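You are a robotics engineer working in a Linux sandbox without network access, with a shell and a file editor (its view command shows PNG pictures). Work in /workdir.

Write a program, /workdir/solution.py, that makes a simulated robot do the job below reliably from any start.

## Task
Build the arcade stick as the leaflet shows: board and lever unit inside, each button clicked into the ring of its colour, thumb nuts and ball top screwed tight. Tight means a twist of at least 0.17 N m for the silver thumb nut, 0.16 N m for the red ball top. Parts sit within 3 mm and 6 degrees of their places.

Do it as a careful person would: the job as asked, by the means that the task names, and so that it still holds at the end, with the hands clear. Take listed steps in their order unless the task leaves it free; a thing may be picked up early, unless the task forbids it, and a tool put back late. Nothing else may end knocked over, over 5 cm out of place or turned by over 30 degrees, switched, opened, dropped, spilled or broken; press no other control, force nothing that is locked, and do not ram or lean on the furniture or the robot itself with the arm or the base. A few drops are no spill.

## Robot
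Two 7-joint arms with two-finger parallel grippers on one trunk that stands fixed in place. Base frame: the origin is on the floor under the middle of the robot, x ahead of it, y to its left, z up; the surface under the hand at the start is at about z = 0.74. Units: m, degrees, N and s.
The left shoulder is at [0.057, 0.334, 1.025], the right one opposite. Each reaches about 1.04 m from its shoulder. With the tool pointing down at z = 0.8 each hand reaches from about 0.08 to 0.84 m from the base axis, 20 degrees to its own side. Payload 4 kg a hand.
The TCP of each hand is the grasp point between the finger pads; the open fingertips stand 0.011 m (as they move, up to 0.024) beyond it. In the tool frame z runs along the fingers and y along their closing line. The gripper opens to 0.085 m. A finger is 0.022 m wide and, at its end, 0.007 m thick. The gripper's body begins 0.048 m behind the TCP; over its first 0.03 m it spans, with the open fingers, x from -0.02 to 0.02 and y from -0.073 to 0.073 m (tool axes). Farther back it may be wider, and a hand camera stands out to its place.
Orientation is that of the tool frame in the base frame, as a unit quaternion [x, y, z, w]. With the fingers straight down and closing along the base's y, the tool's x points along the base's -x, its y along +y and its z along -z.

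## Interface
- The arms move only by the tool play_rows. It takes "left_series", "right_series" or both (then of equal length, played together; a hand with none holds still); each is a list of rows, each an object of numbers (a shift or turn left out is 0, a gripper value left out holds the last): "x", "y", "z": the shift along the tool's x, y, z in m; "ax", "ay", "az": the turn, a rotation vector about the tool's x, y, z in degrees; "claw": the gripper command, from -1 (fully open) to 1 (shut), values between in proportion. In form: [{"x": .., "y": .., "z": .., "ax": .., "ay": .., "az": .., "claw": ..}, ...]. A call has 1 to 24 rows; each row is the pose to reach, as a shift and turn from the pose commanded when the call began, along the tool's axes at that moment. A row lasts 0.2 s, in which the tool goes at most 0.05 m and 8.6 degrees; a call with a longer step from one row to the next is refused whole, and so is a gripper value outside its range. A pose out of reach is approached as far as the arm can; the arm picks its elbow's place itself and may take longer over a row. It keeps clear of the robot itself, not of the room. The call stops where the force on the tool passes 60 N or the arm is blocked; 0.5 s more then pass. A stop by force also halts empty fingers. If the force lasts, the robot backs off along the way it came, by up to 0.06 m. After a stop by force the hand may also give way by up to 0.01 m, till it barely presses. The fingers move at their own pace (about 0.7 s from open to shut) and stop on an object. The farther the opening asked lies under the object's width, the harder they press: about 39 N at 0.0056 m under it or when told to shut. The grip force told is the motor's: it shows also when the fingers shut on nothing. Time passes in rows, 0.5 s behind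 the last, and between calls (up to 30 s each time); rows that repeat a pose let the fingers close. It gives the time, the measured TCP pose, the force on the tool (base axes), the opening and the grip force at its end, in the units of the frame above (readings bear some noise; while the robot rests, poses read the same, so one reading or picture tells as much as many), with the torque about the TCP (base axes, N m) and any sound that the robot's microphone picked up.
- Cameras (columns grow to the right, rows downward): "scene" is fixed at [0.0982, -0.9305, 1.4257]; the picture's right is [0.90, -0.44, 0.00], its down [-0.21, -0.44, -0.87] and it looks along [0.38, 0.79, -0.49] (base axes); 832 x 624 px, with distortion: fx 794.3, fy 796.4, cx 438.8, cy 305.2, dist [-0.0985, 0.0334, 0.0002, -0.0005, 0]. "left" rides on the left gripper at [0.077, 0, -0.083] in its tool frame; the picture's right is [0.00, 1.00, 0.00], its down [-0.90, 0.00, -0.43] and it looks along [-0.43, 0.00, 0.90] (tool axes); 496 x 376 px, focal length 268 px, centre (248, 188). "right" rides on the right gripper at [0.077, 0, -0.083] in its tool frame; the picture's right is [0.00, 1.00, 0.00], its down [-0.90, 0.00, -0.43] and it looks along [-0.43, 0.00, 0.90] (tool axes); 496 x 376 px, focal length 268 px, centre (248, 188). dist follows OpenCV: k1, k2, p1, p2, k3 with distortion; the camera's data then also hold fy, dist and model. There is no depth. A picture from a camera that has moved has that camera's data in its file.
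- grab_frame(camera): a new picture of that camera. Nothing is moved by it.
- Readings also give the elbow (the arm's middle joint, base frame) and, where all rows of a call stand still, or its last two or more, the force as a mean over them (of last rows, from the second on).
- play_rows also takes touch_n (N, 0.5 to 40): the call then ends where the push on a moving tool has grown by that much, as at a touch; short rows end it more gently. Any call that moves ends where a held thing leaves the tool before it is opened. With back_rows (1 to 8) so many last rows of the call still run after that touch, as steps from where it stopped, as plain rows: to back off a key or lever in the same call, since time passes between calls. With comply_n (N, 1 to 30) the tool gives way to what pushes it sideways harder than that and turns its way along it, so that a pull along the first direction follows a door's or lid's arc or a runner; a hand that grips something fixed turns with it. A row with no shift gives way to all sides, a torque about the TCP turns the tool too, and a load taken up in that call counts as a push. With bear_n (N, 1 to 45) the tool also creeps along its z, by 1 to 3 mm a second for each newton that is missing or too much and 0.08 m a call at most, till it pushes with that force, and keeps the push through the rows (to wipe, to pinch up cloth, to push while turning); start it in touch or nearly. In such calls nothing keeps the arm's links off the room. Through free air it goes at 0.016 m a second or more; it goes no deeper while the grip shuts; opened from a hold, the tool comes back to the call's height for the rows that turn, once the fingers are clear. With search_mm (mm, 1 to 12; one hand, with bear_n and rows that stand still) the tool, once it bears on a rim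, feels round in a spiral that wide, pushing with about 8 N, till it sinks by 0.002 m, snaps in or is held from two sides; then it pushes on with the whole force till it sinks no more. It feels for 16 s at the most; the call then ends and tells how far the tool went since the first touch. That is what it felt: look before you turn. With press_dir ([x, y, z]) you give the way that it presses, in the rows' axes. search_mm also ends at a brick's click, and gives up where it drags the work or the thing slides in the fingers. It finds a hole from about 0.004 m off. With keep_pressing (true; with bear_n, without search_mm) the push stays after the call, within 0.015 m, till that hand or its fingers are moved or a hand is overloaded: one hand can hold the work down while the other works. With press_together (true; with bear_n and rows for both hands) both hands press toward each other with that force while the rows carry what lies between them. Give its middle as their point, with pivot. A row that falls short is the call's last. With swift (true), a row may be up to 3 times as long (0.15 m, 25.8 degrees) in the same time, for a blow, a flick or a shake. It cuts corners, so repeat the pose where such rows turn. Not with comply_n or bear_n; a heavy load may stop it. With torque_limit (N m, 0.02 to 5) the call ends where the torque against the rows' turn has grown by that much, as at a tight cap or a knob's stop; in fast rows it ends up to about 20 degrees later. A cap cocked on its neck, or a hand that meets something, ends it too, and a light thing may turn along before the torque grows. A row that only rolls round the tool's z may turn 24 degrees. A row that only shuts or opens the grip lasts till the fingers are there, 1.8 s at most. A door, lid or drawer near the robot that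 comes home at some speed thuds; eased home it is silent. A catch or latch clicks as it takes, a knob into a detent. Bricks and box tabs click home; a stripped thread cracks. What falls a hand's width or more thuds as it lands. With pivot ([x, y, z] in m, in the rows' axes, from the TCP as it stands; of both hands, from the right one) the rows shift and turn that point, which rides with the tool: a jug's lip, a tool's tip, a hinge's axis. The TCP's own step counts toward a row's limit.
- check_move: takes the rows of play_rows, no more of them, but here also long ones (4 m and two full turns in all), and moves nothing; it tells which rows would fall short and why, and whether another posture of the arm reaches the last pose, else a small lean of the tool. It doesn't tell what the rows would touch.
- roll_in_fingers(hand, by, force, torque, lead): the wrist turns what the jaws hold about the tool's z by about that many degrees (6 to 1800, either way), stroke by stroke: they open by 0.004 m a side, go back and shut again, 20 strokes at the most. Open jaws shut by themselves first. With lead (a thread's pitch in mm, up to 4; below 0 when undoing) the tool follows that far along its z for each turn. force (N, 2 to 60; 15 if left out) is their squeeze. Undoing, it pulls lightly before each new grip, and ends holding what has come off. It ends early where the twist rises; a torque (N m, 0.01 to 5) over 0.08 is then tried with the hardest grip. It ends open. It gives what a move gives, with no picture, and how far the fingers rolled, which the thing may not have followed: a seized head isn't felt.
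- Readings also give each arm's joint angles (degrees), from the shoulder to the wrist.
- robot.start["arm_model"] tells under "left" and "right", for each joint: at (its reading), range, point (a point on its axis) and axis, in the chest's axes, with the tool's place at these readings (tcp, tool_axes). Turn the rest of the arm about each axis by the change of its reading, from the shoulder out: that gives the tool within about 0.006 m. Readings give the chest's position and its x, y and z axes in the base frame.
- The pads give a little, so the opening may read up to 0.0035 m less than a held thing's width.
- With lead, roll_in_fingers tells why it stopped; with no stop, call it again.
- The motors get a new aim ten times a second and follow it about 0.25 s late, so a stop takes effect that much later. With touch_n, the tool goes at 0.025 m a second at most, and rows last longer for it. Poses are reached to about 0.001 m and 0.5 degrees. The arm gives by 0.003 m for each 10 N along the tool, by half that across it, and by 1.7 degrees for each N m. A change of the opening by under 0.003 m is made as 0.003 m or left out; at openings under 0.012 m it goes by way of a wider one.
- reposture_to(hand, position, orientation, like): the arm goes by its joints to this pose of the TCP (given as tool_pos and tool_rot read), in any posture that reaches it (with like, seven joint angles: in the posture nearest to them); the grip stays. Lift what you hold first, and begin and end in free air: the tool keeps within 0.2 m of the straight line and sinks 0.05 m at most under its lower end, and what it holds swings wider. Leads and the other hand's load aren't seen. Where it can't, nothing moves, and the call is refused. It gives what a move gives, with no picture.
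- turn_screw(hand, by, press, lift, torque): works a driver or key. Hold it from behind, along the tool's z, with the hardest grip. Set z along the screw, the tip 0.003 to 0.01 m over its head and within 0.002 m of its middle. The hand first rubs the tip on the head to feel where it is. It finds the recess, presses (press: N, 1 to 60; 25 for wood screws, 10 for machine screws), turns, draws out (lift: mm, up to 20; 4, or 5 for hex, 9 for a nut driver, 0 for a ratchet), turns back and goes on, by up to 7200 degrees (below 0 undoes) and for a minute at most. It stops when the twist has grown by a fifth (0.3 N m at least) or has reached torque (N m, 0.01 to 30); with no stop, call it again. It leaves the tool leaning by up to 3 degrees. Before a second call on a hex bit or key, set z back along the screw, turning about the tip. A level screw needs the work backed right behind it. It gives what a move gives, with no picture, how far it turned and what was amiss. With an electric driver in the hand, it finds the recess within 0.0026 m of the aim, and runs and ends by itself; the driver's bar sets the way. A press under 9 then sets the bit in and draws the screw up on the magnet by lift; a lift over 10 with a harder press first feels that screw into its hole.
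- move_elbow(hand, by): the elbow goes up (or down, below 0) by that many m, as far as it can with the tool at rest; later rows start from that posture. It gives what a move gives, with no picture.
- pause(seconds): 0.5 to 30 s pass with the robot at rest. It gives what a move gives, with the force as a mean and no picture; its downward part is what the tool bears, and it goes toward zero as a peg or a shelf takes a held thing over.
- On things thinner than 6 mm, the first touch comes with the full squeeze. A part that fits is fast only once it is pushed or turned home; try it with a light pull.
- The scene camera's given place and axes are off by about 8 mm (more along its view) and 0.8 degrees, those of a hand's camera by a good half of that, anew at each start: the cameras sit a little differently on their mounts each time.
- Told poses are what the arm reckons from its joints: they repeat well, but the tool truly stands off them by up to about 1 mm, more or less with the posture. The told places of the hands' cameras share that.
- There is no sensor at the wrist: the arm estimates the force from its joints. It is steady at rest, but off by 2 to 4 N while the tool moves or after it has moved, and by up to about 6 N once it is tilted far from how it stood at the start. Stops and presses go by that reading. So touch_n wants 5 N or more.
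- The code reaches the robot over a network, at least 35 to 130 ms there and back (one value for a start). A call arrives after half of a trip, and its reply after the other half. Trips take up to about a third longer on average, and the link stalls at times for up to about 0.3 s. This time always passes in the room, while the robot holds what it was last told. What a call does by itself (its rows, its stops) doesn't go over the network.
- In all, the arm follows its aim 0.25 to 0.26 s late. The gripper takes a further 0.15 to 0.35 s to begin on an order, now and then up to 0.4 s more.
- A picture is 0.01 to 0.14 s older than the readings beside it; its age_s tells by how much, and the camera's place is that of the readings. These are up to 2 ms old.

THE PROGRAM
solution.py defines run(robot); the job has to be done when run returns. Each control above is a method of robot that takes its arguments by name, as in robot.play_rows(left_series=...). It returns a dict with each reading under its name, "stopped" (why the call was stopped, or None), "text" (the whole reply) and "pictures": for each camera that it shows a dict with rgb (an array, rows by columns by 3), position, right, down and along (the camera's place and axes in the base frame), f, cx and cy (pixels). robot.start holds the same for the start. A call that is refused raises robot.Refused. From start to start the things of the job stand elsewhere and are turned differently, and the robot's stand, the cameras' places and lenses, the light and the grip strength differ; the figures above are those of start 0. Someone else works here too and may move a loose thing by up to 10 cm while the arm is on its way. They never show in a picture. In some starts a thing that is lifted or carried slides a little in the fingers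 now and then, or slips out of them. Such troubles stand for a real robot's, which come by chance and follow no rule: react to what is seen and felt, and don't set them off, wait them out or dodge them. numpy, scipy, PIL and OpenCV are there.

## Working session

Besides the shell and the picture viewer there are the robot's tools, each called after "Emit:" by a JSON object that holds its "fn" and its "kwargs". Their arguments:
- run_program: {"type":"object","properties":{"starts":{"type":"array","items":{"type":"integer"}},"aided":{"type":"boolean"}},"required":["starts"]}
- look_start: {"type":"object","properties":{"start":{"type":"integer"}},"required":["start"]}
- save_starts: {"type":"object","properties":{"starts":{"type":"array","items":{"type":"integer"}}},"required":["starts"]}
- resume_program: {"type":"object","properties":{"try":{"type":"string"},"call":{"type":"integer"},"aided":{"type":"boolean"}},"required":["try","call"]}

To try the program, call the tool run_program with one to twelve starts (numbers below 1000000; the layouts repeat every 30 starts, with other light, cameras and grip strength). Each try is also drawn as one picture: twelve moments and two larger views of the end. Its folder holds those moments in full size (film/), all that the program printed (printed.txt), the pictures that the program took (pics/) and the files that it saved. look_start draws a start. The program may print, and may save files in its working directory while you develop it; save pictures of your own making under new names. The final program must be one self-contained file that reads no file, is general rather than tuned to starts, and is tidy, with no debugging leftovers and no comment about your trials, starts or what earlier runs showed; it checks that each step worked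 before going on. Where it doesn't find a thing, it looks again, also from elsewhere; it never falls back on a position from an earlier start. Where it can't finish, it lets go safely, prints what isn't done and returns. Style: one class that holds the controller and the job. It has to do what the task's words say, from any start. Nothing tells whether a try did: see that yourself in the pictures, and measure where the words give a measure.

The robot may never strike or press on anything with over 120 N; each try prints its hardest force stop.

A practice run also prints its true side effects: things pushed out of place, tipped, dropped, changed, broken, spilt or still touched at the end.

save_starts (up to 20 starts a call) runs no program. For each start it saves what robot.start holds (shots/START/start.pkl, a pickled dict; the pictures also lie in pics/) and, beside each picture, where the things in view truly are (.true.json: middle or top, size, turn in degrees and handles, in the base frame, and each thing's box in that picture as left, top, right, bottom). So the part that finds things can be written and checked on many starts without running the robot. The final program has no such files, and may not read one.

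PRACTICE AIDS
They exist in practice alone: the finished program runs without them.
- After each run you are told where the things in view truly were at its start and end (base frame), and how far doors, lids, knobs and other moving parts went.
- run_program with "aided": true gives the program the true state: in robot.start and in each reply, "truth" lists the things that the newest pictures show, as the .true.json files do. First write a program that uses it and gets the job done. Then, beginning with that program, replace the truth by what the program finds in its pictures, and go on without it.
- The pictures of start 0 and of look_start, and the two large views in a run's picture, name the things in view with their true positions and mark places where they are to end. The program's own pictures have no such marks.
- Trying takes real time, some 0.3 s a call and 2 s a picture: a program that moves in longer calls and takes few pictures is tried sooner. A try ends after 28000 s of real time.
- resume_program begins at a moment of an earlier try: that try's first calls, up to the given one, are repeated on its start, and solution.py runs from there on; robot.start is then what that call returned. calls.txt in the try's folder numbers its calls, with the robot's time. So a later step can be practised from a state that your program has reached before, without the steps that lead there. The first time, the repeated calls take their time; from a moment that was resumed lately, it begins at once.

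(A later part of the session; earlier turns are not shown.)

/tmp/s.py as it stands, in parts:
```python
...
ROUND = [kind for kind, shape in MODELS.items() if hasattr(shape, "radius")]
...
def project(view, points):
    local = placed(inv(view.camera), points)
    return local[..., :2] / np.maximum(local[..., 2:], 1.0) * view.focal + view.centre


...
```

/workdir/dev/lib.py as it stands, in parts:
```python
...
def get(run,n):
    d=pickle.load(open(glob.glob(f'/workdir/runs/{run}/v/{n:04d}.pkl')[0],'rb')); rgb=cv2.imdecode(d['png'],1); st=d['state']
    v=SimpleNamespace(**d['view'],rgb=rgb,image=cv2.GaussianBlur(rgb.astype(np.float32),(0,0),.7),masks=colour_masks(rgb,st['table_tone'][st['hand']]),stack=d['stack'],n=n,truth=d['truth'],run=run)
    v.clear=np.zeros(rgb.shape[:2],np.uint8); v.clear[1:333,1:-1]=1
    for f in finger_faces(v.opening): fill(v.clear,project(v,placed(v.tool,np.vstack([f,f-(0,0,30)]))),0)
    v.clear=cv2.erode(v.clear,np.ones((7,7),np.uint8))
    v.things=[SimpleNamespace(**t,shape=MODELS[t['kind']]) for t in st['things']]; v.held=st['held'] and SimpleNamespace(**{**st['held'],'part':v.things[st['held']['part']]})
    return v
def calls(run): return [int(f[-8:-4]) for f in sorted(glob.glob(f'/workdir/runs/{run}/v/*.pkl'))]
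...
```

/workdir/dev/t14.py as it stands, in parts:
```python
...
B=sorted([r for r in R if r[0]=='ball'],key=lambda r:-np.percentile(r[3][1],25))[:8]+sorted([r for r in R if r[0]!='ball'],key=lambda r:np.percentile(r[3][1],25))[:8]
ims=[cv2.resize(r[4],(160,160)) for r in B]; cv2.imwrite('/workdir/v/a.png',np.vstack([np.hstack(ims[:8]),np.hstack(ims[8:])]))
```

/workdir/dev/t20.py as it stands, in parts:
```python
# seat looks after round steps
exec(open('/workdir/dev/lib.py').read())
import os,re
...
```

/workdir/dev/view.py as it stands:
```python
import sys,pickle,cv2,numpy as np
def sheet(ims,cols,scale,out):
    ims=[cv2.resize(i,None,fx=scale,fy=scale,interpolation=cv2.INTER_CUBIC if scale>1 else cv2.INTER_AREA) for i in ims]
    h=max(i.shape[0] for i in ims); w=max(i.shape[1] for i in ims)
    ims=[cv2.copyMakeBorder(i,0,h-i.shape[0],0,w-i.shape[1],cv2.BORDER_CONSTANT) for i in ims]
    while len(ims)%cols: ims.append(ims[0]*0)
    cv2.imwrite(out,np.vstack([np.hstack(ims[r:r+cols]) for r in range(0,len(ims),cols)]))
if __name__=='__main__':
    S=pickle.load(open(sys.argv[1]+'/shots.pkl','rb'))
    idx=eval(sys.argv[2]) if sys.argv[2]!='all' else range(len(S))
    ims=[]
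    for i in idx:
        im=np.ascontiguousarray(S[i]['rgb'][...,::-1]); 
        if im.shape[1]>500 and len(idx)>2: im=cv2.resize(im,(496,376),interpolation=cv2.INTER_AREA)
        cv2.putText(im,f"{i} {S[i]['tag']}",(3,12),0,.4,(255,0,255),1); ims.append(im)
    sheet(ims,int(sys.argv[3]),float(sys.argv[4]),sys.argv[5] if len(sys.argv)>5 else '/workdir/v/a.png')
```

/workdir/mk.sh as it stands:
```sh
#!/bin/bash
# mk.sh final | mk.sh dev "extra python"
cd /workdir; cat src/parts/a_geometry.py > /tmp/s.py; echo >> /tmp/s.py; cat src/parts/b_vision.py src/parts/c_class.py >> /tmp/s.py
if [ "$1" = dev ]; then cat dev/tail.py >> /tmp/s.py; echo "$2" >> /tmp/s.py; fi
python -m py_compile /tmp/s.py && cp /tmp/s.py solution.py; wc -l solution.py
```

Emit:
{"fn": "run_program", "kwargs": {"starts": [0,31,32,35,38,41], "aided": true}}

```text
start 0: the program ran to its end; ended at 287 s after 155 calls; force stops 0; side effects: none; picture: runs/026_start0/film.png
truly, at the start (base frame, m): arcade stick case middle [0.662, 0.246, 0.774], turned -95.0 degrees; encoder board middle [0.542, 0.486, 0.745], turned 58.0 degrees; lever unit middle [0.551, 0.667, 0.78], turned -63.0 degrees; top panel middle [0.732, 0.568, 0.764], turned -90.0 degrees; shaft cover middle [0.524, 0.012, 0.754], turned -73.0 degrees; dust washer middle [0.688, -0.016, 0.754], turned -90.0 degrees; silver thumb nut middle [0.501, 0.394, 0.746], turned 180.0 degrees; silver thumb nut middle [0.498, 0.074, 0.746], turned 87.0 degrees; silver thumb nut middle [0.479, 0.028, 0.746], turned -56.0 degrees; silver thumb nut middle [0.679, 0.07, 0.746], turned 117.0 degrees; red arcade button middle [0.532, 0.321, 0.755], turned 169.0 degrees; yellow arcade button middle [0.426, -0.041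, 0.755], turned 93.0 degrees; green arcade button middle [0.636, -0.278, 0.755], turned -26.0 degrees; blue arcade button middle [0.538, -0.034, 0.755], turned 177.0 degrees; red arcade button middle [0.501, 0.143, 0.755], turned 158.0 degrees; yellow arcade button middle [0.491, -0.264, 0.755], turned 13.0 degrees
truly, at the end (base frame, m): arcade stick case middle [0.663, 0.245, 0.774], turned -95.0 degrees; encoder board middle [0.642, 0.327, 0.763], turned -4.0 degrees; lever unit middle [0.538, 0.613, 0.78], turned 176.0 degrees; top panel middle [0.692, 0.467, 0.782], turned -89.0 degrees; shaft cover middle [0.524, 0.012, 0.754], turned -73.0 degrees; silver thumb nut middle [0.501, 0.394, 0.746], turned 180.0 degrees; silver thumb nut middle [0.498, 0.074, 0.746], turned 87.0 degrees; silver thumb nut middle [0.479, 0.028, 0.746], turned -56.0 degrees; silver thumb nut middle [0.679, 0.07, 0.746], turned 117.0 degrees; red arcade button middle [0.532, 0.321, 0.755], turned 169.0 degrees; yellow arcade button middle [0.426, -0.041, 0.755], turned 93.0 degrees; green arcade button middle [0.636, -0.278, 0.755], turned -26.0 degrees; blue arcade button middle [0.538, -0.034, 0.755], turned 177.0 degrees; red arcade button middle [0.501, 0.143, 0.755], turned 158.0 degrees; yellow arcade button middle [0.491, -0.264, 0.755], turned 13.0 degrees; blue arcade button middle [0.583, -0.15, 0.755], turned 149.0 degrees

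start 31: the program ran to its end; ended at 330 s after 187 calls; force stops 0; side effects: none; picture: runs/026_start31/film.png
truly, at the start (base frame, m): arcade stick case middle [0.573, 0.195, 0.774], turned -87.0 degrees; encoder board middle [0.405, 0.43, 0.745], turned -112.0 degrees; lever unit middle [0.401, 0.614, 0.78], turned -78.0 degrees; top panel middle [0.595, 0.535, 0.764], turned -82.0 degrees; shaft cover middle [0.417, 0.084, 0.754], turned -180.0 degrees; dust washer middle [0.658, -0.011, 0.754], turned -65.0 degrees; silver thumb nut middle [0.357, 0.33, 0.746], turned -93.0 degrees; silver thumb nut middle [0.418, 0.014, 0.746], turned 170.0 degrees; silver thumb nut middle [0.507, -0.001, 0.746], turned -102.0 degrees; silver thumb nut middle [0.549, -0.121, 0.746], turned 105.0 degrees; red arcade button middle [0.49, -0.186, 0.755], turned -172.0 degrees; yellow arcade button middle [0.551, -0.063, 0.755], turned 56.0 degrees; green arcade button middle [0.408, -0.224, 0.755], turned -134.0 degrees; blue arcade button middle [0.445, -0.06, 0.755], turned -5.0 degrees; red arcade button middle [0.609, -0.303, 0.755], turned 112.0 degrees; yellow arcade button middle [0.59, 0.003, 0.755], turned 99.0 degrees
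truly, at the end (base frame, m): arcade stick case middle [0.573, 0.195, 0.774], turned -87.0 degrees; encoder board middle [0.334, 0.405, 0.745], turned -102.0 degrees; lever unit middle [0.444, 0.41, 0.78], turned -159.0 degrees; top panel middle [0.572, 0.192, 0.81], turned -87.0 degrees; shaft cover middle [0.417, 0.084, 0.754], turned -180.0 degrees; dust washer middle [0.658, -0.011, 0.754], turned -65.0 degrees; silver thumb nut middle [0.357, 0.33, 0.746], turned -93.0 degrees; silver thumb nut middle [0.418, 0.014, 0.746], turned 170.0 degrees; silver thumb nut middle [0.507, -0.001, 0.746], turned -102.0 degrees; silver thumb nut middle [0.549, -0.121, 0.746], turned 105.0 degrees; red arcade button middle [0.49, -0.186, 0.755], turned -172.0 degrees; yellow arcade button middle [0.551, -0.063, 0.755], turned 56.0 degrees; green arcade button middle [0.408, -0.224, 0.755], turned -134.0 degrees; blue arcade button middle [0.445, -0.06, 0.755], turned -5.0 degrees; red arcade button middle [0.609, -0.303, 0.755], turned 112.0 degrees; yellow arcade button middle [0.59, 0.003, 0.755], turned 99.0 degrees

start 32: the program ran to its end; ended at 203 s after 108 calls; force stops 0; side effects: none; picture: runs/026_start32/film.png
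truly, at the start (base frame, m): arcade stick case middle [0.607, 0.258, 0.774], turned -84.0 degrees; encoder board middle [0.439, 0.497, 0.745], turned -83.0 degrees; lever unit middle [0.428, 0.663, 0.78], turned -25.0 degrees; top panel middle [0.621, 0.562, 0.764], turned -82.0 degrees; shaft cover middle [0.751, -0.064, 0.754], turned 119.0 degrees; dust washer middle [0.624, 0.068, 0.754], turned -73.0 degrees; silver thumb nut middle [0.408, 0.332, 0.746], turned -36.0 degrees; silver thumb nut middle [0.554, 0.042, 0.746], turned 68.0 degrees; silver thumb nut middle [0.741, 0.305, 0.746], turned -4.0 degrees; silver thumb nut middle [0.473, 0.216, 0.746], turned 138.0 degrees; red arcade button middle [0.595, -0.091, 0.755], turned 68.0 degrees; yellow arcade button middle [0.486, 0.031, 0.755], turned 132.0 degrees; green arcade button middle [0.427, 0.145, 0.755], turned -174.0 degrees; blue arcade button middle [0.605, -0.007, 0.755], turned -5.0 degrees; red arcade button middle [0.805, 0.044, 0.755], turned -61.0 degrees; yellow arcade button middle [0.548, -0.309, 0.755], turned 61.0 degrees
truly, at the end (base frame, m): arcade stick case middle [0.607, 0.258, 0.774], turned -84.0 degrees; encoder board middle [0.549, 0.319, 0.761], turned -86.0 degrees; lever unit middle [0.494, 0.421, 0.779], turned -83.0 degrees; top panel middle [0.642, 0.46, 0.782], turned -88.0 degrees; dust washer middle [0.624, 0.068, 0.754], turned -73.0 degrees; silver thumb nut middle [0.408, 0.332, 0.746], turned -36.0 degrees; silver thumb nut middle [0.554, 0.042, 0.746], turned 68.0 degrees; silver thumb nut middle [0.741, 0.305, 0.746], turned -4.0 degrees; silver thumb nut middle [0.473, 0.216, 0.746], turned 138.0 degrees; yellow arcade button middle [0.486, 0.031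, 0.755], turned 132.0 degrees; green arcade button middle [0.427, 0.145, 0.755], turned -174.0 degrees; blue arcade button middle [0.605, -0.007, 0.755], turned -5.0 degrees; yellow arcade button middle [0.548, -0.309, 0.755], turned 61.0 degrees; green arcade button middle [0.523, -0.186, 0.755], turned -118.0 degrees; blue arcade button middle [0.461, 0.091, 0.755], turned -125.0 degrees; small white button middle [0.868, -0.046, 0.755], turned -95.0 degrees

start 35: the program ran to its end; ended at 322 s after 184 calls; force stops 0; side effects: none; picture: runs/026_start35/film.png
truly, at the start (base frame, m): arcade stick case middle [0.696, 0.186, 0.774], turned -95.0 degrees; encoder board middle [0.55, 0.423, 0.745], turned 86.0 degrees; lever unit middle [0.514, 0.548, 0.78], turned 174.0 degrees; top panel middle [0.713, 0.529, 0.764], turned -91.0 degrees; shaft cover middle [0.87, -0.095, 0.754], turned -147.0 degrees; dust washer middle [0.804, -0.024, 0.754], turned -117.0 degrees; silver thumb nut middle [0.554, 0.208, 0.746], turned 20.0 degrees; silver thumb nut middle [0.554, 0.259, 0.746], turned -83.0 degrees; silver thumb nut middle [0.527, 0.319, 0.746], turned -113.0 degrees; silver thumb nut middle [0.475, 0.276, 0.746], turned -148.0 degrees; red arcade button middle [0.466, -0.136, 0.755], turned -94.0 degrees; yellow arcade button middle [0.505, -0.029, 0.755], turned -93.0 degrees; green arcade button middle [0.492, -0.262, 0.755], turned 57.0 degrees; blue arcade button middle [0.697, -0.153, 0.755], turned 2.0 degrees; red arcade button middle [0.707, -0.039, 0.755], turned -162.0 degrees; yellow arcade button middle [0.531, -0.118, 0.755], turned 151.0 degrees
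truly, at the end (base frame, m): arcade stick case middle [0.696, 0.186, 0.774], turned -95.0 degrees; encoder board middle [0.666, 0.177, 0.755], turned -52.0 degrees; lever unit middle [0.657, 0.244, 0.786], turned 175.0 degrees; top panel middle [0.703, 0.411, 0.785], turned -88.0 degrees; shaft cover middle [0.87, -0.095, 0.754], turned -147.0 degrees; silver thumb nut middle [0.554, 0.208, 0.746], turned 20.0 degrees; silver thumb nut middle [0.554, 0.259, 0.746], turned -83.0 degrees; silver thumb nut middle [0.527, 0.319, 0.746], turned -113.0 degrees; silver thumb nut middle [0.475, 0.276, 0.746], turned -148.0 degrees; red arcade button middle [0.466, -0.136, 0.755], turned -94.0 degrees; yellow arcade button middle [0.505, -0.029, 0.755], turned -93.0 degrees; green arcade button middle [0.492, -0.262, 0.755], turned 57.0 degrees; blue arcade button middle [0.697, -0.153, 0.755], turned 2.0 degrees; red arcade button middle [0.707, -0.039, 0.755], turned -162.0 degrees; yellow arcade button middle [0.531, -0.118, 0.755], turned 151.0 degrees; green arcade button middle [0.599, -0.291, 0.755], turned -91.0 degrees

start 38: the program ran to its end; ended at 236 s after 131 calls; force stops 0; side effects: none; picture: runs/026_start38/film.png
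truly, at the start (base frame, m): arcade stick case middle [0.649, 0.235, 0.774], turned -89.0 degrees; encoder board middle [0.461, 0.467, 0.745], turned 74.0 degrees; lever unit middle [0.472, 0.589, 0.78], turned 2.0 degrees; top panel middle [0.659, 0.563, 0.764], turned -94.0 degrees; shaft cover middle [0.719, -0.017, 0.754], turned -93.0 degrees; dust washer middle [0.576, 0.041, 0.754], turned -97.0 degrees; silver thumb nut middle [0.488, 0.257, 0.746], turned 121.0 degrees; silver thumb nut middle [0.489, 0.317, 0.746], turned 8.0 degrees; silver thumb nut middle [0.496, 0.054, 0.746], turned 178.0 degrees; silver thumb nut middle [0.521, -0.138, 0.746], turned -133.0 degrees; red arcade button middle [0.433, 0.296, 0.755], turned 158.0 degrees; yellow arcade button middle [0.746, -0.163, 0.755], turned 170.0 degrees; green arcade button middle [0.558, -0.078, 0.755], turned 168.0 degrees; blue arcade button middle [0.462, -0.087, 0.755], turned 106.0 degrees; red arcade button middle [0.446, 0.04, 0.755], turned -173.0 degrees; yellow arcade button middle [0.516, -0.285, 0.755], turned 61.0 degrees
truly, at the end (base frame, m): arcade stick case middle [0.649, 0.235, 0.774], turned -89.0 degrees; encoder board middle [0.508, 0.407, 0.745], turned 39.0 degrees; lever unit middle [0.493, 0.621, 0.78], turned 31.0 degrees; top panel middle [0.649, 0.235, 0.794], turned -89.0 degrees; shaft cover middle [0.719, -0.017, 0.754], turned -93.0 degrees; dust washer middle [0.576, 0.041, 0.754], turned -97.0 degrees; silver thumb nut middle [0.488, 0.257, 0.746], turned 121.0 degrees; silver thumb nut middle [0.489, 0.317, 0.746], turned 8.0 degrees; silver thumb nut middle [0.496, 0.054, 0.746], turned 178.0 degrees; silver thumb nut middle [0.521, -0.138, 0.746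], turned -133.0 degrees; red arcade button middle [0.433, 0.296, 0.755], turned 158.0 degrees; yellow arcade button middle [0.746, -0.163, 0.755], turned 170.0 degrees; green arcade button middle [0.558, -0.078, 0.755], turned 168.0 degrees; blue arcade button middle [0.462, -0.087, 0.755], turned 106.0 degrees; red arcade button middle [0.446, 0.04, 0.755], turned -173.0 degrees; yellow arcade button middle [0.516, -0.285, 0.755], turned 61.0 degrees

start 41: the program ran to its end; ended at 276 s after 159 calls; force stops 0; side effects: none; picture: runs/026_start41/film.png
truly, at the start (base frame, m): arcade stick case middle [0.614, 0.283, 0.774], turned -86.0 degrees; encoder board middle [0.443, 0.481, 0.745], turned 35.0 degrees; lever unit middle [0.397, 0.751, 0.78], turned 19.0 degrees; top panel middle [0.611, 0.667, 0.764], turned -82.0 degrees; shaft cover middle [0.504, -0.167, 0.754], turned 150.0 degrees; dust washer middle [0.653, 0.09, 0.754], turned -97.0 degrees; silver thumb nut middle [0.41, 0.249, 0.746], turned -120.0 degrees; silver thumb nut middle [0.564, 0.469, 0.746], turned -141.0 degrees; silver thumb nut middle [0.573, 0.095, 0.746], turned 164.0 degrees; silver thumb nut middle [0.693, 0.019, 0.746], turned -3.0 degrees; red arcade button middle [0.42, 0.018, 0.755], turned 137.0 degrees; yellow arcade button middle [0.664, -0.151, 0.755], turned -24.0 degrees; green arcade button middle [0.477, -0.088, 0.755], turned 58.0 degrees; blue arcade button middle [0.507, 0.085, 0.755], turned -48.0 degrees; red arcade button middle [0.616, -0.027, 0.755], turned -70.0 degrees; yellow arcade button middle [0.485, -0.227, 0.755], turned 127.0 degrees
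truly, at the end (base frame, m): arcade stick case middle [0.614, 0.283, 0.774], turned -86.0 degrees; encoder board middle [0.596, 0.281, 0.762], turned -62.0 degrees; lever unit middle [0.596, 0.362, 0.799], turned -88.0 degrees; top panel middle [0.608, 0.581, 0.763], turned -72.0 degrees; shaft cover middle [0.504, -0.167, 0.754], turned 150.0 degrees; silver thumb nut middle [0.41, 0.249, 0.746], turned -120.0 degrees; silver thumb nut middle [0.693, 0.019, 0.746], turned -3.0 degrees; red arcade button middle [0.42, 0.018, 0.755], turned 137.0 degrees; yellow arcade button middle [0.664, -0.151, 0.755], turned -24.0 degrees; green arcade button middle [0.477, -0.088, 0.755], turned 58.0 degrees; blue arcade button middle [0.507, 0.085, 0.755], turned -48.0 degrees; red arcade button middle [0.616, -0.027, 0.755], turned -70.0 degrees; yellow arcade button middle [0.485, -0.227, 0.755], turned 127.0 degrees; green arcade button middle [0.761, -0.017, 0.755], turned -22.0 degrees; blue arcade button middle [0.55, -0.103, 0.755], turned 24.0 degrees; small white button middle [0.541, -0.015, 0.755], turned 104.0 degrees
```

```bash
cd /workdir && for s in 0 31 32 35 38 41; do echo == $s; grep -E "DROP|LANDED|FETCH|left the tool" runs/026_start$s/log.txt | cut -c1-130 | sed 's/ from.*//' | paste -sd' ' | sed 's/ \([0-9]* [0-9]*s DROP\)/\n\1/g' | sed 's/ [0-9]*s / /g'; done
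```

```text
== 0
34 l <lambda>/gather/insert/travel/rise/move 3 [551.5 666.6 868.9] y-153 l0 e [ 0.5 -0.  -0.1] F [0.1 0.2 0.3] Tz 0.12 w0.0 g2 41 LANDED lever [0.553, 0.668, 0.78] tilt 0 yaw -62.0 [0.74, 0.82]
59 DROP lever row 0 of 12 67 LANDED lever [0.604, 0.543, 0.78] tilt 0 yaw 174.0 [0.74, 0.82]
83 DROP board row 1 of 3 91 LANDED board [0.544, 0.478, 0.745] tilt 0 yaw 57.0 [0.74, 0.751]
109 DROP board row 8 of 21 117 LANDED board [0.641, 0.327, 0.763] tilt 9 yaw -4.0 [0.75, 0.776]
136 DROP panel row 4 of 11 144 LANDED panel [0.692, 0.467, 0.782] tilt 14 yaw -89.0 [0.742, 0.822]
== 31
35 DROP lever row 8 of 26 44 LANDED lever [0.472, 0.471, 0.78] tilt 0 yaw -146.0 [0.74, 0.82]
63 DROP lever row 3 of 17 71 LANDED lever [0.447, 0.46, 0.78] tilt 0 yaw -118.0 [0.74, 0.82]
88 DROP lever row 2 of 3 97 LANDED lever [0.448, 0.458, 0.78] tilt 0 yaw -121.0 [0.74, 0.82]
115 DROP lever row 1 of 20 124 LANDED lever [0.445, 0.411, 0.78] tilt 0 yaw -157.0 [0.74, 0.82]
141 DROP lever row 2 of 3 150 LANDED lever [0.444, 0.41, 0.78] tilt 0 yaw -159.0 [0.74, 0.82] 157 FETCH there is no room to take the board
169 DROP panel row 9 of 11 177 LANDED panel [0.572, 0.192, 0.81] tilt 0 yaw -87.0 [0.808, 0.813]
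== 32
36 DROP lever row 6 of 12 44 LANDED lever [0.495, 0.421, 0.779] tilt 68 yaw -83.0 [0.725, 0.833]
61 DROP board row 5 of 12 70 LANDED board [0.549, 0.319, 0.761] tilt 16 yaw -86.0 [0.75, 0.773]
89 DROP panel row 3 of 11 97 LANDED panel [0.642, 0.46, 0.782] tilt 13 yaw -88.0 [0.747, 0.817]
== 35
35 DROP lever row 8 of 13 43 LANDED lever [0.659, 0.244, 0.786] tilt 85 yaw 175.0 [0.748, 0.823]
60 DROP board row 4 of 25 68 LANDED board [0.58, 0.356, 0.745] tilt 0 yaw 44.0 [0.74, 0.751]
86 DROP board row 2 of 3 94 LANDED board [0.545, 0.413, 0.745] tilt 0 yaw 55.0 [0.74, 0.751]
112 DROP board row 0 of 21 120 LANDED board [0.56, 0.391, 0.745] tilt 0 yaw 39.0 [0.74, 0.751]
138 DROP board row 9 of 19 146 LANDED board [0.666, 0.177, 0.755] tilt 0 yaw -52.0 [0.75, 0.761]
165 DROP panel row 3 of 12 173 LANDED panel [0.703, 0.411, 0.785] tilt 14 yaw -88.0 [0.746, 0.824]
== 38
34 DROP lever row 2 of 3 43 LANDED lever [0.479, 0.566, 0.78] tilt 0 yaw 32.0 [0.74, 0.82]
60 DROP board row 4 of 22 68 LANDED board [0.508, 0.407, 0.745] tilt 180 yaw 39.0 [0.74, 0.751]
86 DROP panel row 1 of 3 94 LANDED panel [0.648, 0.563, 0.764] tilt 0 yaw -94.0 [0.762, 0.767]
113 DROP panel row 9 of 11 121 LANDED panel [0.649, 0.235, 0.794] tilt 0 yaw -89.0 [0.792, 0.797]
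== 41
35 DROP lever row 5 of 15 43 LANDED lever [0.489, 0.563, 0.78] tilt 0 yaw -39.0 [0.74, 0.82]
62 DROP lever row 7 of 9 70 LANDED lever [0.586, 0.37, 0.799] tilt 0 yaw -87.0 [0.759, 0.839]
87 DROP board row 4 of 17 95 LANDED board [0.481, 0.438, 0.745] tilt 0 yaw 27.0 [0.74, 0.751]
113 DROP board row 9 of 16 121 LANDED board [0.596, 0.281, 0.762] tilt 18 yaw -62.0 [0.75, 0.775]
140 DROP panel row 1 of 13 148 LANDED panel [0.608, 0.581, 0.763] tilt 4 yaw -72.0 [0.751, 0.775]
```

```bash
cd /workdir && ./mk.sh dev "$(cat dev/drop.py)
Dev.build=lambda s: gather(s,[(2,0),(3,1),(4,1),(5,1),(6,1),(7,2),(9,2),(10,1),(11,1),(16,1),(17,1),(18,1),(19,1)])"
```

```text
1252 solution.py
```

Emit:
{"fn": "run_program", "kwargs": {"starts": [31,32,38,41,48], "aided": true}}

```text
start 31: the program ran to its end; ended at 645 s after 380 calls; force stops 0; side effects: none; picture: runs/027_start31/film.png
truly, at the start (base frame, m): arcade stick case middle [0.573, 0.195, 0.774], turned -87.0 degrees; encoder board middle [0.405, 0.43, 0.745], turned -112.0 degrees; lever unit middle [0.401, 0.614, 0.78], turned -78.0 degrees; top panel middle [0.595, 0.535, 0.764], turned -82.0 degrees; shaft cover middle [0.417, 0.084, 0.754], turned -180.0 degrees; dust washer middle [0.658, -0.011, 0.754], turned -65.0 degrees; silver thumb nut middle [0.357, 0.33, 0.746], turned -93.0 degrees; silver thumb nut middle [0.418, 0.014, 0.746], turned 170.0 degrees; silver thumb nut middle [0.507, -0.001, 0.746], turned -102.0 degrees; silver thumb nut middle [0.549, -0.121, 0.746], turned 105.0 degrees; red arcade button middle [0.49, -0.186, 0.755], turned -172.0 degrees; yellow arcade button middle [0.551, -0.063, 0.755], turned 56.0 degrees; green arcade button middle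 [0.408, -0.224, 0.755], turned -134.0 degrees; blue arcade button middle [0.445, -0.06, 0.755], turned -5.0 degrees; red arcade button middle [0.609, -0.303, 0.755], turned 112.0 degrees; yellow arcade button middle [0.59, 0.003, 0.755], turned 99.0 degrees
truly, at the end (base frame, m): arcade stick case middle [0.573, 0.195, 0.774], turned -87.0 degrees; encoder board middle [0.405, 0.43, 0.745], turned -112.0 degrees; lever unit middle [0.401, 0.614, 0.78], turned -78.0 degrees; top panel middle [0.573, 0.195, 0.794], turned -87.0 degrees; shaft cover middle [0.539, 0.243, 0.811], turned -166.0 degrees; dust washer middle [0.6, -0.05, 0.741], turned 37.0 degrees; silver thumb nut middle [0.411, 0.269, 0.746], turned -95.0 degrees; silver thumb nut middle [0.657, 0.076, 0.808], turned -154.0 degrees; silver thumb nut middle [0.501, 0.068, 0.808], turned -90.0 degrees; silver thumb nut middle [0.523, -0.116, 0.746], turned 53.0 degrees; red arcade button middle [0.554, 0.165, 0.805], turned -175.0 degrees; yellow arcade button middle [0.551, -0.063, 0.755], turned 56.0 degrees; green arcade button middle [0.505, -0.18, 0.756], turned -116.0 degrees; blue arcade button middle [0.556, 0.083, 0.803], turned 7.0 degrees; red arcade button middle [0.59, -0.037, 0.757], turned 154.0 degrees; yellow arcade button middle [0.595, 0.165, 0.793], turned 58.0 degrees
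[35 66s] Trying again: the panel slipped out of the fingers.

start 32: the program ran to its end; ended at 586 s after 351 calls; force stops 0; side effects: fight ball on the floor; picture: runs/027_start32/film.png
truly, at the start (base frame, m): arcade stick case middle [0.607, 0.258, 0.774], turned -84.0 degrees; encoder board middle [0.439, 0.497, 0.745], turned -83.0 degrees; lever unit middle [0.428, 0.663, 0.78], turned -25.0 degrees; top panel middle [0.621, 0.562, 0.764], turned -82.0 degrees; shaft cover middle [0.751, -0.064, 0.754], turned 119.0 degrees; dust washer middle [0.624, 0.068, 0.754], turned -73.0 degrees; silver thumb nut middle [0.408, 0.332, 0.746], turned -36.0 degrees; silver thumb nut middle [0.554, 0.042, 0.746], turned 68.0 degrees; silver thumb nut middle [0.741, 0.305, 0.746], turned -4.0 degrees; silver thumb nut middle [0.473, 0.216, 0.746], turned 138.0 degrees; red arcade button middle [0.595, -0.091, 0.755], turned 68.0 degrees; yellow arcade button middle [0.486, 0.031, 0.755], turned 132.0 degrees; green arcade button middle [0.427, 0.145, 0.755], turned -174.0 degrees; blue arcade button middle [0.605, -0.007, 0.755], turned -5.0 degrees; red arcade button middle [0.805, 0.044, 0.755], turned -61.0 degrees; yellow arcade button middle [0.548, -0.309, 0.755], turned 61.0 degrees
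truly, at the end (base frame, m):

start 38: the program ran to its end; ended at 190 s after 99 calls; force stops 0; side effects: none; picture: runs/027_start38/film.png
truly, at the start (base frame, m): arcade stick case middle [0.649, 0.235, 0.774], turned -89.0 degrees; encoder board middle [0.461, 0.467, 0.745], turned 74.0 degrees; lever unit middle [0.472, 0.589, 0.78], turned 2.0 degrees; top panel middle [0.659, 0.563, 0.764], turned -94.0 degrees; shaft cover middle [0.719, -0.017, 0.754], turned -93.0 degrees; dust washer middle [0.576, 0.041, 0.754], turned -97.0 degrees; silver thumb nut middle [0.488, 0.257, 0.746], turned 121.0 degrees; silver thumb nut middle [0.489, 0.317, 0.746], turned 8.0 degrees; silver thumb nut middle [0.496, 0.054, 0.746], turned 178.0 degrees; silver thumb nut middle [0.521, -0.138, 0.746], turned -133.0 degrees; red arcade button middle [0.433, 0.296, 0.755], turned 158.0 degrees; yellow arcade button middle [0.746, -0.163, 0.755], turned 170.0 degrees; green arcade button middle [0.558, -0.078, 0.755], turned 168.0 degrees; blue arcade button middle [0.462, -0.087, 0.755], turned 106.0 degrees; red arcade button middle [0.446, 0.04, 0.755], turned -173.0 degrees; yellow arcade button middle [0.516, -0.285, 0.755], turned 61.0 degrees
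truly, at the end (base frame, m): arcade stick case middle [0.649, 0.235, 0.774], turned -89.0 degrees; encoder board middle [0.461, 0.467, 0.745], turned 74.0 degrees; lever unit middle [0.472, 0.589, 0.78], turned 2.0 degrees; top panel middle [0.654, 0.484, 0.779], turned -93.0 degrees; shaft cover middle [0.719, -0.017, 0.754], turned -93.0 degrees; dust washer middle [0.576, 0.041, 0.754], turned -97.0 degrees; silver thumb nut middle [0.488, 0.257, 0.746], turned 121.0 degrees; silver thumb nut middle [0.489, 0.317, 0.746], turned 8.0 degrees; silver thumb nut middle [0.496, 0.054, 0.746], turned 178.0 degrees; silver thumb nut middle [0.521, -0.138, 0.746], turned -133.0 degrees; red arcade button middle [0.433, 0.296, 0.755], turned 158.0 degrees; yellow arcade button middle [0.746, -0.163, 0.755], turned 170.0 degrees; green arcade button middle [0.558, -0.078, 0.755], turned 168.0 degrees; blue arcade button middle [0.462, -0.087, 0.755], turned 106.0 degrees; red arcade button middle [0.446, 0.04, 0.755], turned -173.0 degrees; yellow arcade button middle [0.516, -0.285, 0.755], turned 61.0 degrees
[36 67s] Trying again: the panel slipped out of the fingers.
per().do_step(*step)
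    ~~~~~~~~~~~~~~~^^^^^^^
  File "solution.py", line 1108, in do_step
    part = self.persist(self.place, kind, self.known(carrier), offset)
  File "solution.py", line 1097, in persist
    return action(*arguments)
  File "solution.py", line 983, in place
    part = self.fetch(kind)
  File "solution.py", line 921, in fetch
    part = self.find(kind)
  File "solution.py", line 759, in find
    raise LookupError(f"no {kind} is to be seen")
LookupError: no panel is to be seen

start 41: the program ran to its end; ended at 659 s after 393 calls; force stops 0; side effects: none; picture: runs/027_start41/film.png
truly, at the start (base frame, m): arcade stick case middle [0.614, 0.283, 0.774], turned -86.0 degrees; encoder board middle [0.443, 0.481, 0.745], turned 35.0 degrees; lever unit middle [0.397, 0.751, 0.78], turned 19.0 degrees; top panel middle [0.611, 0.667, 0.764], turned -82.0 degrees; shaft cover middle [0.504, -0.167, 0.754], turned 150.0 degrees; dust washer middle [0.653, 0.09, 0.754], turned -97.0 degrees; silver thumb nut middle [0.41, 0.249, 0.746], turned -120.0 degrees; silver thumb nut middle [0.564, 0.469, 0.746], turned -141.0 degrees; silver thumb nut middle [0.573, 0.095, 0.746], turned 164.0 degrees; silver thumb nut middle [0.693, 0.019, 0.746], turned -3.0 degrees; red arcade button middle [0.42, 0.018, 0.755], turned 137.0 degrees; yellow arcade button middle [0.664, -0.151, 0.755], turned -24.0 degrees; green arcade button middle [0.477, -0.088, 0.755], turned 58.0 degrees; blue arcade button middle [0.507, 0.085, 0.755], turned -48.0 degrees; red arcade button middle [0.616, -0.027, 0.755], turned -70.0 degrees; yellow arcade button middle [0.485, -0.227, 0.755], turned 127.0 degrees
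truly, at the end (base frame, m): arcade stick case middle [0.614, 0.283, 0.774], turned -86.0 degrees; encoder board middle [0.443, 0.481, 0.745], turned 35.0 degrees; lever unit middle [0.397, 0.751, 0.78], turned 19.0 degrees; top panel middle [0.614, 0.282, 0.794], turned -86.0 degrees; shaft cover middle [0.528, -0.064, 0.747], turned 51.0 degrees; dust washer middle [0.63, 0.199, 0.798], turned -63.0 degrees; silver thumb nut middle [0.575, 0.346, 0.803], turned -108.0 degrees; silver thumb nut middle [0.672, 0.229, 0.803], turned -157.0 degrees; silver thumb nut middle [0.551, 0.043, 0.752], turned -48.0 degrees; silver thumb nut middle [0.56, 0.327, 0.803], turned 26.0 degrees; red arcade button middle [0.562, 0.22, 0.812], turned -180.0 degrees; yellow arcade button middle [0.664, -0.151, 0.755], turned -24.0 degrees; green arcade button middle [0.439, -0.135, 0.755], turned -137.0 degrees; blue arcade button middle [0.601, 0.172, 0.803], turned -36.0 degrees; red arcade button middle [0.599, 0.251, 0.805], turned -132.0 degrees; yellow arcade button middle [0.499, -0.115, 0.755], turned 126.0 degrees

start 48: the program ran to its end; ended at 522 s after 317 calls; force stops 0; side effects: fight green2 on the floor; picture: runs/027_start48/film.png
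truly, at the start (base frame, m): arcade stick case middle [0.569, 0.323, 0.774], turned -88.0 degrees; encoder board middle [0.411, 0.652, 0.745], turned 175.0 degrees; lever unit middle [0.383, 0.746, 0.78], turned -157.0 degrees; top panel middle [0.588, 0.63, 0.764], turned -88.0 degrees; shaft cover middle [0.431, -0.135, 0.754], turned 48.0 degrees; dust washer middle [0.713, 0.123, 0.754], turned -64.0 degrees; silver thumb nut middle [0.385, 0.406, 0.746], turned 63.0 degrees; silver thumb nut middle [0.411, 0.488, 0.746], turned 129.0 degrees; silver thumb nut middle [0.571, 0.107, 0.746], turned -148.0 degrees; silver thumb nut middle [0.459, 0.057, 0.746], turned 31.0 degrees; red arcade button middle [0.423, 0.211, 0.755], turned -12.0 degrees; yellow arcade button middle [0.694, -0.013, 0.755], turned 99.0 degrees; green arcade button middle [0.637, -0.021, 0.755], turned 100.0 degrees; blue arcade button middle [0.518, -0.103, 0.755], turned -161.0 degrees; red arcade button middle [0.436, 0.149, 0.755], turned -102.0 degrees; yellow arcade button middle [0.679, -0.09, 0.755], turned -87.0 degrees
truly, at the end (base frame, m): arcade stick case middle [0.569, 0.323, 0.774], turned -88.0 degrees; encoder board middle [0.411, 0.652, 0.745], turned 175.0 degrees; lever unit middle [0.383, 0.746, 0.78], turned -157.0 degrees; top panel middle [0.57, 0.323, 0.794], turned -88.0 degrees; shaft cover middle [0.537, 0.05, 0.747], turned 158.0 degrees; dust washer middle [0.696, 0.146, 0.743], turned -76.0 degrees; silver thumb nut middle [0.356, 0.43, 0.746], turned -3.0 degrees; silver thumb nut middle [0.584, 0.099, 0.752], turned -126.0 degrees; silver thumb nut middle [0.439, 0.203, 0.752], turned -77.0 degrees; red arcade button middle [0.419, 0.215, 0.755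], turned -7.0 degrees; yellow arcade button middle [0.728, 0.191, 0.755], turned 172.0 degrees; green arcade button middle [0.637, -0.021, 0.755], turned 100.0 degrees; blue arcade button middle [0.518, -0.103, 0.755], turned -161.0 degrees; red arcade button middle [0.436, 0.149, 0.755], turned -102.0 degrees; yellow arcade button middle [0.679, -0.09, 0.755], turned -87.0 degrees; green arcade button middle [0.143, -0.69, 0.016], turned -26.0 degrees
```

```bash
cd /workdir && W=210 ./lg 027_31 31 37; W=210 ./lg 027_38 31 37; ls -d runs/*start31 runs/*start38; grep -l "left the tool" runs/*/log.txt; for s in 31 32 41 48; do echo == $s; grep -E "DROP|LANDED|FETCH|left the tool" runs/027_start$s/log.txt | cut -c1-130 | sed 's/ from.*//;s/ button//;s/ yaw [-0-9.]*//' | paste -sd' ' | sed 's/ \([0-9]* [0-9]*s DROP\)/\n\1/g' | sed 's/ [0-9]*s / /g;s/^[0-9]* DROP //;s/LANDED [a-z]* //'; done
```

```text
31 61s l take/move 1 [581.3 540.6 804.9] y98 l0 e [0.3 -0.3 -0.4] F [2.1 0.8 1.4] Tz 0.14 w32.0 g0 J78
32 63s l take/move 6 [580.9 540.9 776.9] y98 l0 e [-0.1 0. -0.4] F [1.7 0.9 0.9] Tz 0.05 w32.0 g0 J77
33 64s l take/fing 1 [580.8 540.9 776.9] y98 l0 e [-0.2 0. -0.4] F [1.7 1. 0.9] Tz 0.05 w8.8 g42 J77
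34 64s FIT take/measure_hold d [-0.26 0.64 0.03] r [0.07 0.05 -0.02] at [7.77 -13.07 14.95] yaw -179.94 n 427 sup 0.85
35 66s l insert/travel/rise/move 3 [580.4 540.9 858.9] y98 l0 e [-0.6 0. -6.1] F [0.7 -0.7 -0.5] Tz 0.07 w0.0 g35 J80 STOP stopped in row 3 (left hand): the held thing left the tool; the commanded pose is now t
35 66s PRINT Trying again: the panel slipped out of the fingers.
36 67s l look_around/look_from/travel/rise/move 3 [580.5 541. 940.2] y98 l0 e [0.1 0.1 0.2] F [1.5 0. 0.4] Tz -0.05 w0.0 g34 J83
37 68s l look_around/look_from/travel 3 [580.3 540.8 939.9] y102 l0 e [-0.1 -0.1 -0.1] F [0.6 0.6 1.9] Tz -0.08 w85.6 g0 J79
31 61s l take/move 1 [645.4 571.9 805.5] y86 l0 e [-0.3 0.2 0.2] F [-1.7 -1.9 -0.1] Tz 0.08 w31.9 g0 J106
32 63s l take/move 6 [645.4 572.3 776.7] y86 l0 e [-0.3 0.6 -0.6] F [-1.2 -3. 1.6] Tz 0.03 w31.9 g0 J106
33 64s l take/fing 1 [645.4 572.3 777.6] y86 l0 e [-0.3 0.6 0.3] F [-1.3 -2.4 0.3] Tz -0.01 w8.7 g44 J106
34 64s FIT take/measure_hold d [-0.2 0.61 -0.23] r [-0.06 0.03 0.03] at [8.33 -13.17 15.4] yaw -179.99 n 469 sup 0.85
35 65s l insert/travel/rise/move 3 [645.5 571.8 865.2] y86 l0 e [-0.2 0.1 -0.2] F [-1.7 -1.4 0.1] Tz 0.05 w8.7 g43 J107
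36 67s l insert/travel 11 [640.9 425.2 865.9] y88 l0 e [5.3 181.7 0.5] F [-1.9 -1.7 2.1] Tz 0.02 w0.0 g34 J90 STOP stopped in row 5 (left hand): the held thing left the tool; the commanded pose is now the measu
36 67s PRINT Trying again: the panel slipped out of the fingers.
37 68s l look_around/look_from/travel/rise/move 3 [640.6 425.6 940.8] y88 l0 e [-0.3 0.4 0.8] F [-0.9 -0.7 0.7] Tz 0.1 w0.0 g34 J92
runs/019_start31
runs/019_start38
runs/026_start31
runs/026_start38
runs/027_start31
runs/027_start38
runs/020_start0/log.txt
runs/022_start60/log.txt
runs/023_start114/log.txt
runs/024_start133/log.txt
runs/025_start161/log.txt
runs/025_start177/log.txt
runs/026_start0/log.txt
runs/027_start31/log.txt
runs/027_start38/log.txt
== 31
35 l place/insert/travel/rise/move 3 [580.4 540.9 858.9] y98 l0 e [-0.6  0.  -6.1] F [ 0.7 -0.7 -0.5] Tz 0.07 w0.0 g35 J80 STO 68 FETCH the nut is not where it was
nut row 7 of 9 87 [0.411, 0.269, 0.746] tilt 0 [0.74, 0.753]
nut row 2 of 4 114 [0.657, 0.076, 0.808] tilt 0 [0.802, 0.815]
nut row 2 of 4 139 [0.501, 0.068, 0.808] tilt 0 [0.802, 0.815]
white row 0 of 10 165 unseen
white row 2 of 4 182 unseen
red row 8 of 13 201 [0.553, 0.165, 0.804] tilt 36 [0.778, 0.83]
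red row 3 of 15 226 [0.59, -0.037, 0.757] tilt 0 [0.742, 0.772]
yellow row 5 of 7 253 [0.595, 0.165, 0.793] tilt 0 [0.778, 0.808]
green row 2 of 4 278 [0.501, -0.177, 0.756] tilt 83 [0.732, 0.78]
blue row 6 of 7 305 [0.556, 0.083, 0.803] tilt 38 [0.78, 0.826]
cover row 5 of 9 331 [0.539, 0.243, 0.811] tilt 0 [0.797, 0.826] 340 FETCH the washer is not where it was
ball row 1 of 5 376 unseen
== 32
nut row 5 of 10 66 [0.624, 0.377, 0.803] tilt 0 [0.797, 0.81]
nut row 5 of 9 92 [0.668, 0.155, 0.803] tilt 0 [0.797, 0.81]
nut row 2 of 5 118 [0.539, 0.167, 0.803] tilt 180 [0.797, 0.81]
nut row 1 of 4 142 unseen
white row 1 of 10 160 unseen
white row 2 of 4 195 unseen
red row 1 of 4 213 unseen 219 FETCH the fingers met something by the red
yellow row 5 of 9 238 unseen
green row 2 of 4 256 unseen
blue row 5 of 6 275 unseen
cover row 2 of 5 292 unseen
washer row 0 of 10 311 unseen
ball row 1 of 15 347 unseen
== 41
nut row 4 of 11 65 [0.575, 0.346, 0.803] tilt 0 [0.797, 0.81]
nut row 6 of 11 91 [0.672, 0.228, 0.803] tilt 0 [0.797, 0.81]
nut row 3 of 4 118 [0.551, 0.043, 0.752] tilt 90 [0.735, 0.768]
nut row 8 of 13 145 [0.56, 0.327, 0.803] tilt 0 [0.797, 0.81]
white row 0 of 11 171 unseen
white row 4 of 16 189 unseen
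red row 5 of 11 208 [0.57, 0.222, 0.812] tilt 0 [0.797, 0.827]
red row 6 of 11 234 [0.562, 0.22, 0.812] tilt 0 [0.797, 0.827]
yellow row 2 of 16 260 [0.499, -0.115, 0.755] tilt 0 [0.74, 0.77]
green row 1 of 4 285 [0.439, -0.135, 0.755] tilt 180 [0.74, 0.77]
blue row 5 of 6 312 [0.601, 0.172, 0.803] tilt 38 [0.777, 0.829]
cover row 1 of 17 338 [0.528, -0.064, 0.747] tilt 90 [0.739, 0.755]
washer row 2 of 10 365 [0.63, 0.199, 0.798] tilt 0 [0.797, 0.799]
ball row 2 of 5 390 unseen
== 48
nut row 2 of 4 64 [0.356, 0.43, 0.746] tilt 180 [0.74, 0.753]
nut row 8 of 12 91 [0.64, 0.215, 0.803] tilt 0 [0.797, 0.81]
nut row 5 of 6 117 [0.439, 0.203, 0.752] tilt 90 [0.735, 0.768]
nut row 2 of 4 143 [0.584, 0.099, 0.752] tilt 90 [0.735, 0.768]
white row 1 of 8 170 unseen
white row 4 of 5 189 unseen 195 FETCH the fingers met something by the red
yellow row 2 of 11 214 [0.728, 0.191, 0.755] tilt 0 [0.74, 0.77]
green row 1 of 4 240 unseen
blue row 7 of 8 259 unseen
cover row 1 of 17 278 [0.537, 0.05, 0.747] tilt 90 [0.738, 0.756] 294 FETCH the fingers missed the washer
ball row 2 of 14 314 unseen
```

```bash
cd /workdir && for r in 020_start0 022_start60 023_start114 024_start133; do echo == $r; grep -E "STEP|left the tool" runs/$r/log.txt | cut -c1-200 | grep -B2 "left the tool"; done; W=170 ./lg 024_133 30 48 | grep -v FIT
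```

```text
== 020_start0
== 022_start60
24 42s STEP 0 board case (48, 14, 15) real 76
33 65s l place/insert/travel/rise/move 3 [542.8 485.2 845. ] y-122 l0 e [ 0.2 -0.2  0.9] F [0.1 0.3 1.2] Tz 0.01 w30.0 g2 J-52 STOP stopped in row 3 (left hand): the held thing left the tool; the comm
== 023_start114
68 110s STEP 2 panel case (0, 0, 51.6) real 158
117 170s STEP 3 nut panel (-123, 78, 5.4) real 234
136 197s l set_down/travel 10 [447.2 203.1 838.5] y160 l1 e [ 4.9 -0.9 45.4] F [ 1.  -0.3 -0.7] Tz 0.03 w0.0 g33 J-1 heard: thud STOP stopped in row 9 (left hand): the held thing left the tool; the co
== 024_start133
24 39s STEP 0 board case (48, 14, 15) real 83
36 67s l set_down/travel 17 [637.8 701.4 822.6] y-24 l1 e [ 0.  -2.2 16.2] F [-1.7 -1.5 -0.6] Tz 0.06 w0.0 g34 J-112 STOP stopped in row 16 (left hand): the held thing left the tool; the commanded pos
30 57s l take/move 6 [637.5 703.9 767.] y-24 l0 e [0.4 -0.1 -0.8] F [-1.2 -2. 2.8] Tz 0.31 w17.3 g0 J-112
31 58s l take/fing 1 [637.5 704. 767.2] y-24 l0 e [0.4 0. -0.6] F [-1.3 -2.2 3.3] Tz 0.32 w8.0 g43 J-112
33 59s l insert/travel/rise/move 3 [636.5 703.9 831.1] y-24 l0 e [-0.6 -0.1 -0.6] F [1.5 -1.8 -1.1] Tz 0.02 w8.0 g42 J-113
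34 63s l insert/travel 17 [686.6 141.4 834.2] y-86 l1 e [0.8 7.4 2.5] F [-0.2 6.7 1.3] Tz -0.04 w8.0 g43 J-103
35 63s PRINT Trying again: the case is not where it was.
36 67s l set_down/travel 17 [637.8 701.4 822.6] y-24 l1 e [0. -2.2 16.2] F [-1.7 -1.5 -0.6] Tz 0.06 w0.0 g34 J-112 STOP stopped in row 16 (left hand): the held thing left
36 67s PRINT Trying again: the board slipped out of the fingers.
37 68s l look_around/look_from/travel/rise/move 4 [637.6 700.8 940.1] y-24 l1 e [-0.2 -0.6 0.1] F [-0.9 -2.1 -0.5] Tz -0.03 w0.0 g34 J-117
38 73s l look_around/look_from/travel 21 [637.8 701.6 940.7] y168 l0 e [0. 0.2 0.7] F [-1. -2.1 -1.1] Tz 0.0 w85.1 g0 J47
39 76s l look_around/look_from/travel 9 [638.2 700.6 940.2] y113 l0 e [0.4 -0.8 0.2] F [0.2 -1.5 0.3] Tz 0.03 w85.1 g0 J101
41 79s l look_around/look_from/travel 15 [637.4 701.2 939.4] y-147 l0 e [-0.4 -0.2 -0.6] F [-1. -1.2 0.6] Tz 0.04 w85.1 g0 J4
43 83s l look_around/look_from/travel 15 [638. 701.3 940.3] y-47 l0 e [0.2 -0.1 0.3] F [-0.5 -2. 1.2] Tz -0.02 w85.1 g0 J-94
45 88s l find/survey/look_from/travel/rise/move 2 [635.4 699.3 969.8] y-47 l0 e [0.1 -0.4 -0.2] F [-0.3 -0.8 0.6] Tz 0.01 w85.1 g0 J-96
46 92s l find/survey/look_from/travel 21 [508.4 717. 970.9] y144 l0 e [0.2 -0.5 0.9] F [-0.4 -1.4 -1.2] Tz 0.08 w85.1 g0 J77
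47 94s l find/survey/look_from/travel 5 [489.9 720.1 970.5] y120 l0 e [-0.1 0.1 0.5] F [0.4 -0.8 0.1] Tz 0.03 w85.1 g0 J100
```

```bash
cd /workdir && cat > dev/t21.py <<'E'
# cases of fallen parts
exec(open('/workdir/dev/lib.py').read())
import re
def cases(pats=('026_*','027_*')):
    out=[]
    for p in pats:
      for f in sorted(glob.glob(f'/workdir/runs/{p}/log.txt')):
        run=f.split('/')[-2]; cs=calls(run)
        for l in open(f):
            m=re.match(r'(\d+) \d+s LANDED (.*?) (\[.*?\]) tilt (\d+) yaw (\S+)',l)
            if m:
                n=int(m[1]); i=cs.index(n); out.append(SimpleNamespace(run=run,n=n,kind=m[2],c=1000*np.array(eval(m[3])),tilt=int(m[4]),yaw=float(m[5]),wide=cs[i-2:i+1],close=cs[i+1:i+4]))
    return out
if __name__=='__main__':
    ims=[]
    for c in cases():
        if (c.run[-2:],c.n) in [('38',68),('32',44),('35',43),('32',118),('41',118),('41',285),('41',312),('41',338),('41',365),('48',64),('31',331),('41',121)]:
            for n in c.close[:2]:
                v=get(c.run,n); u=project(v,c.c); h=90 if c.kind not in ROUND else 40
                im=cv2.getRectSubPix(np.ascontiguousarray(v.rgb[...,::-1]),(2*h,2*h),tuple(map(float,u))); im=cv2.resize(np.uint8(255*(im/255)**.7),(240,240),interpolation=cv2.INTER_CUBIC); cv2.putText(im,f'{c.kind} {c.tilt}',(3,12),0,.45,(255,0,255),1); ims.append(im)
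    VW.sheet(ims,6,1,'/workdir/v/a.png')
E
python dev/t21.py
```

```text
(no output)
```

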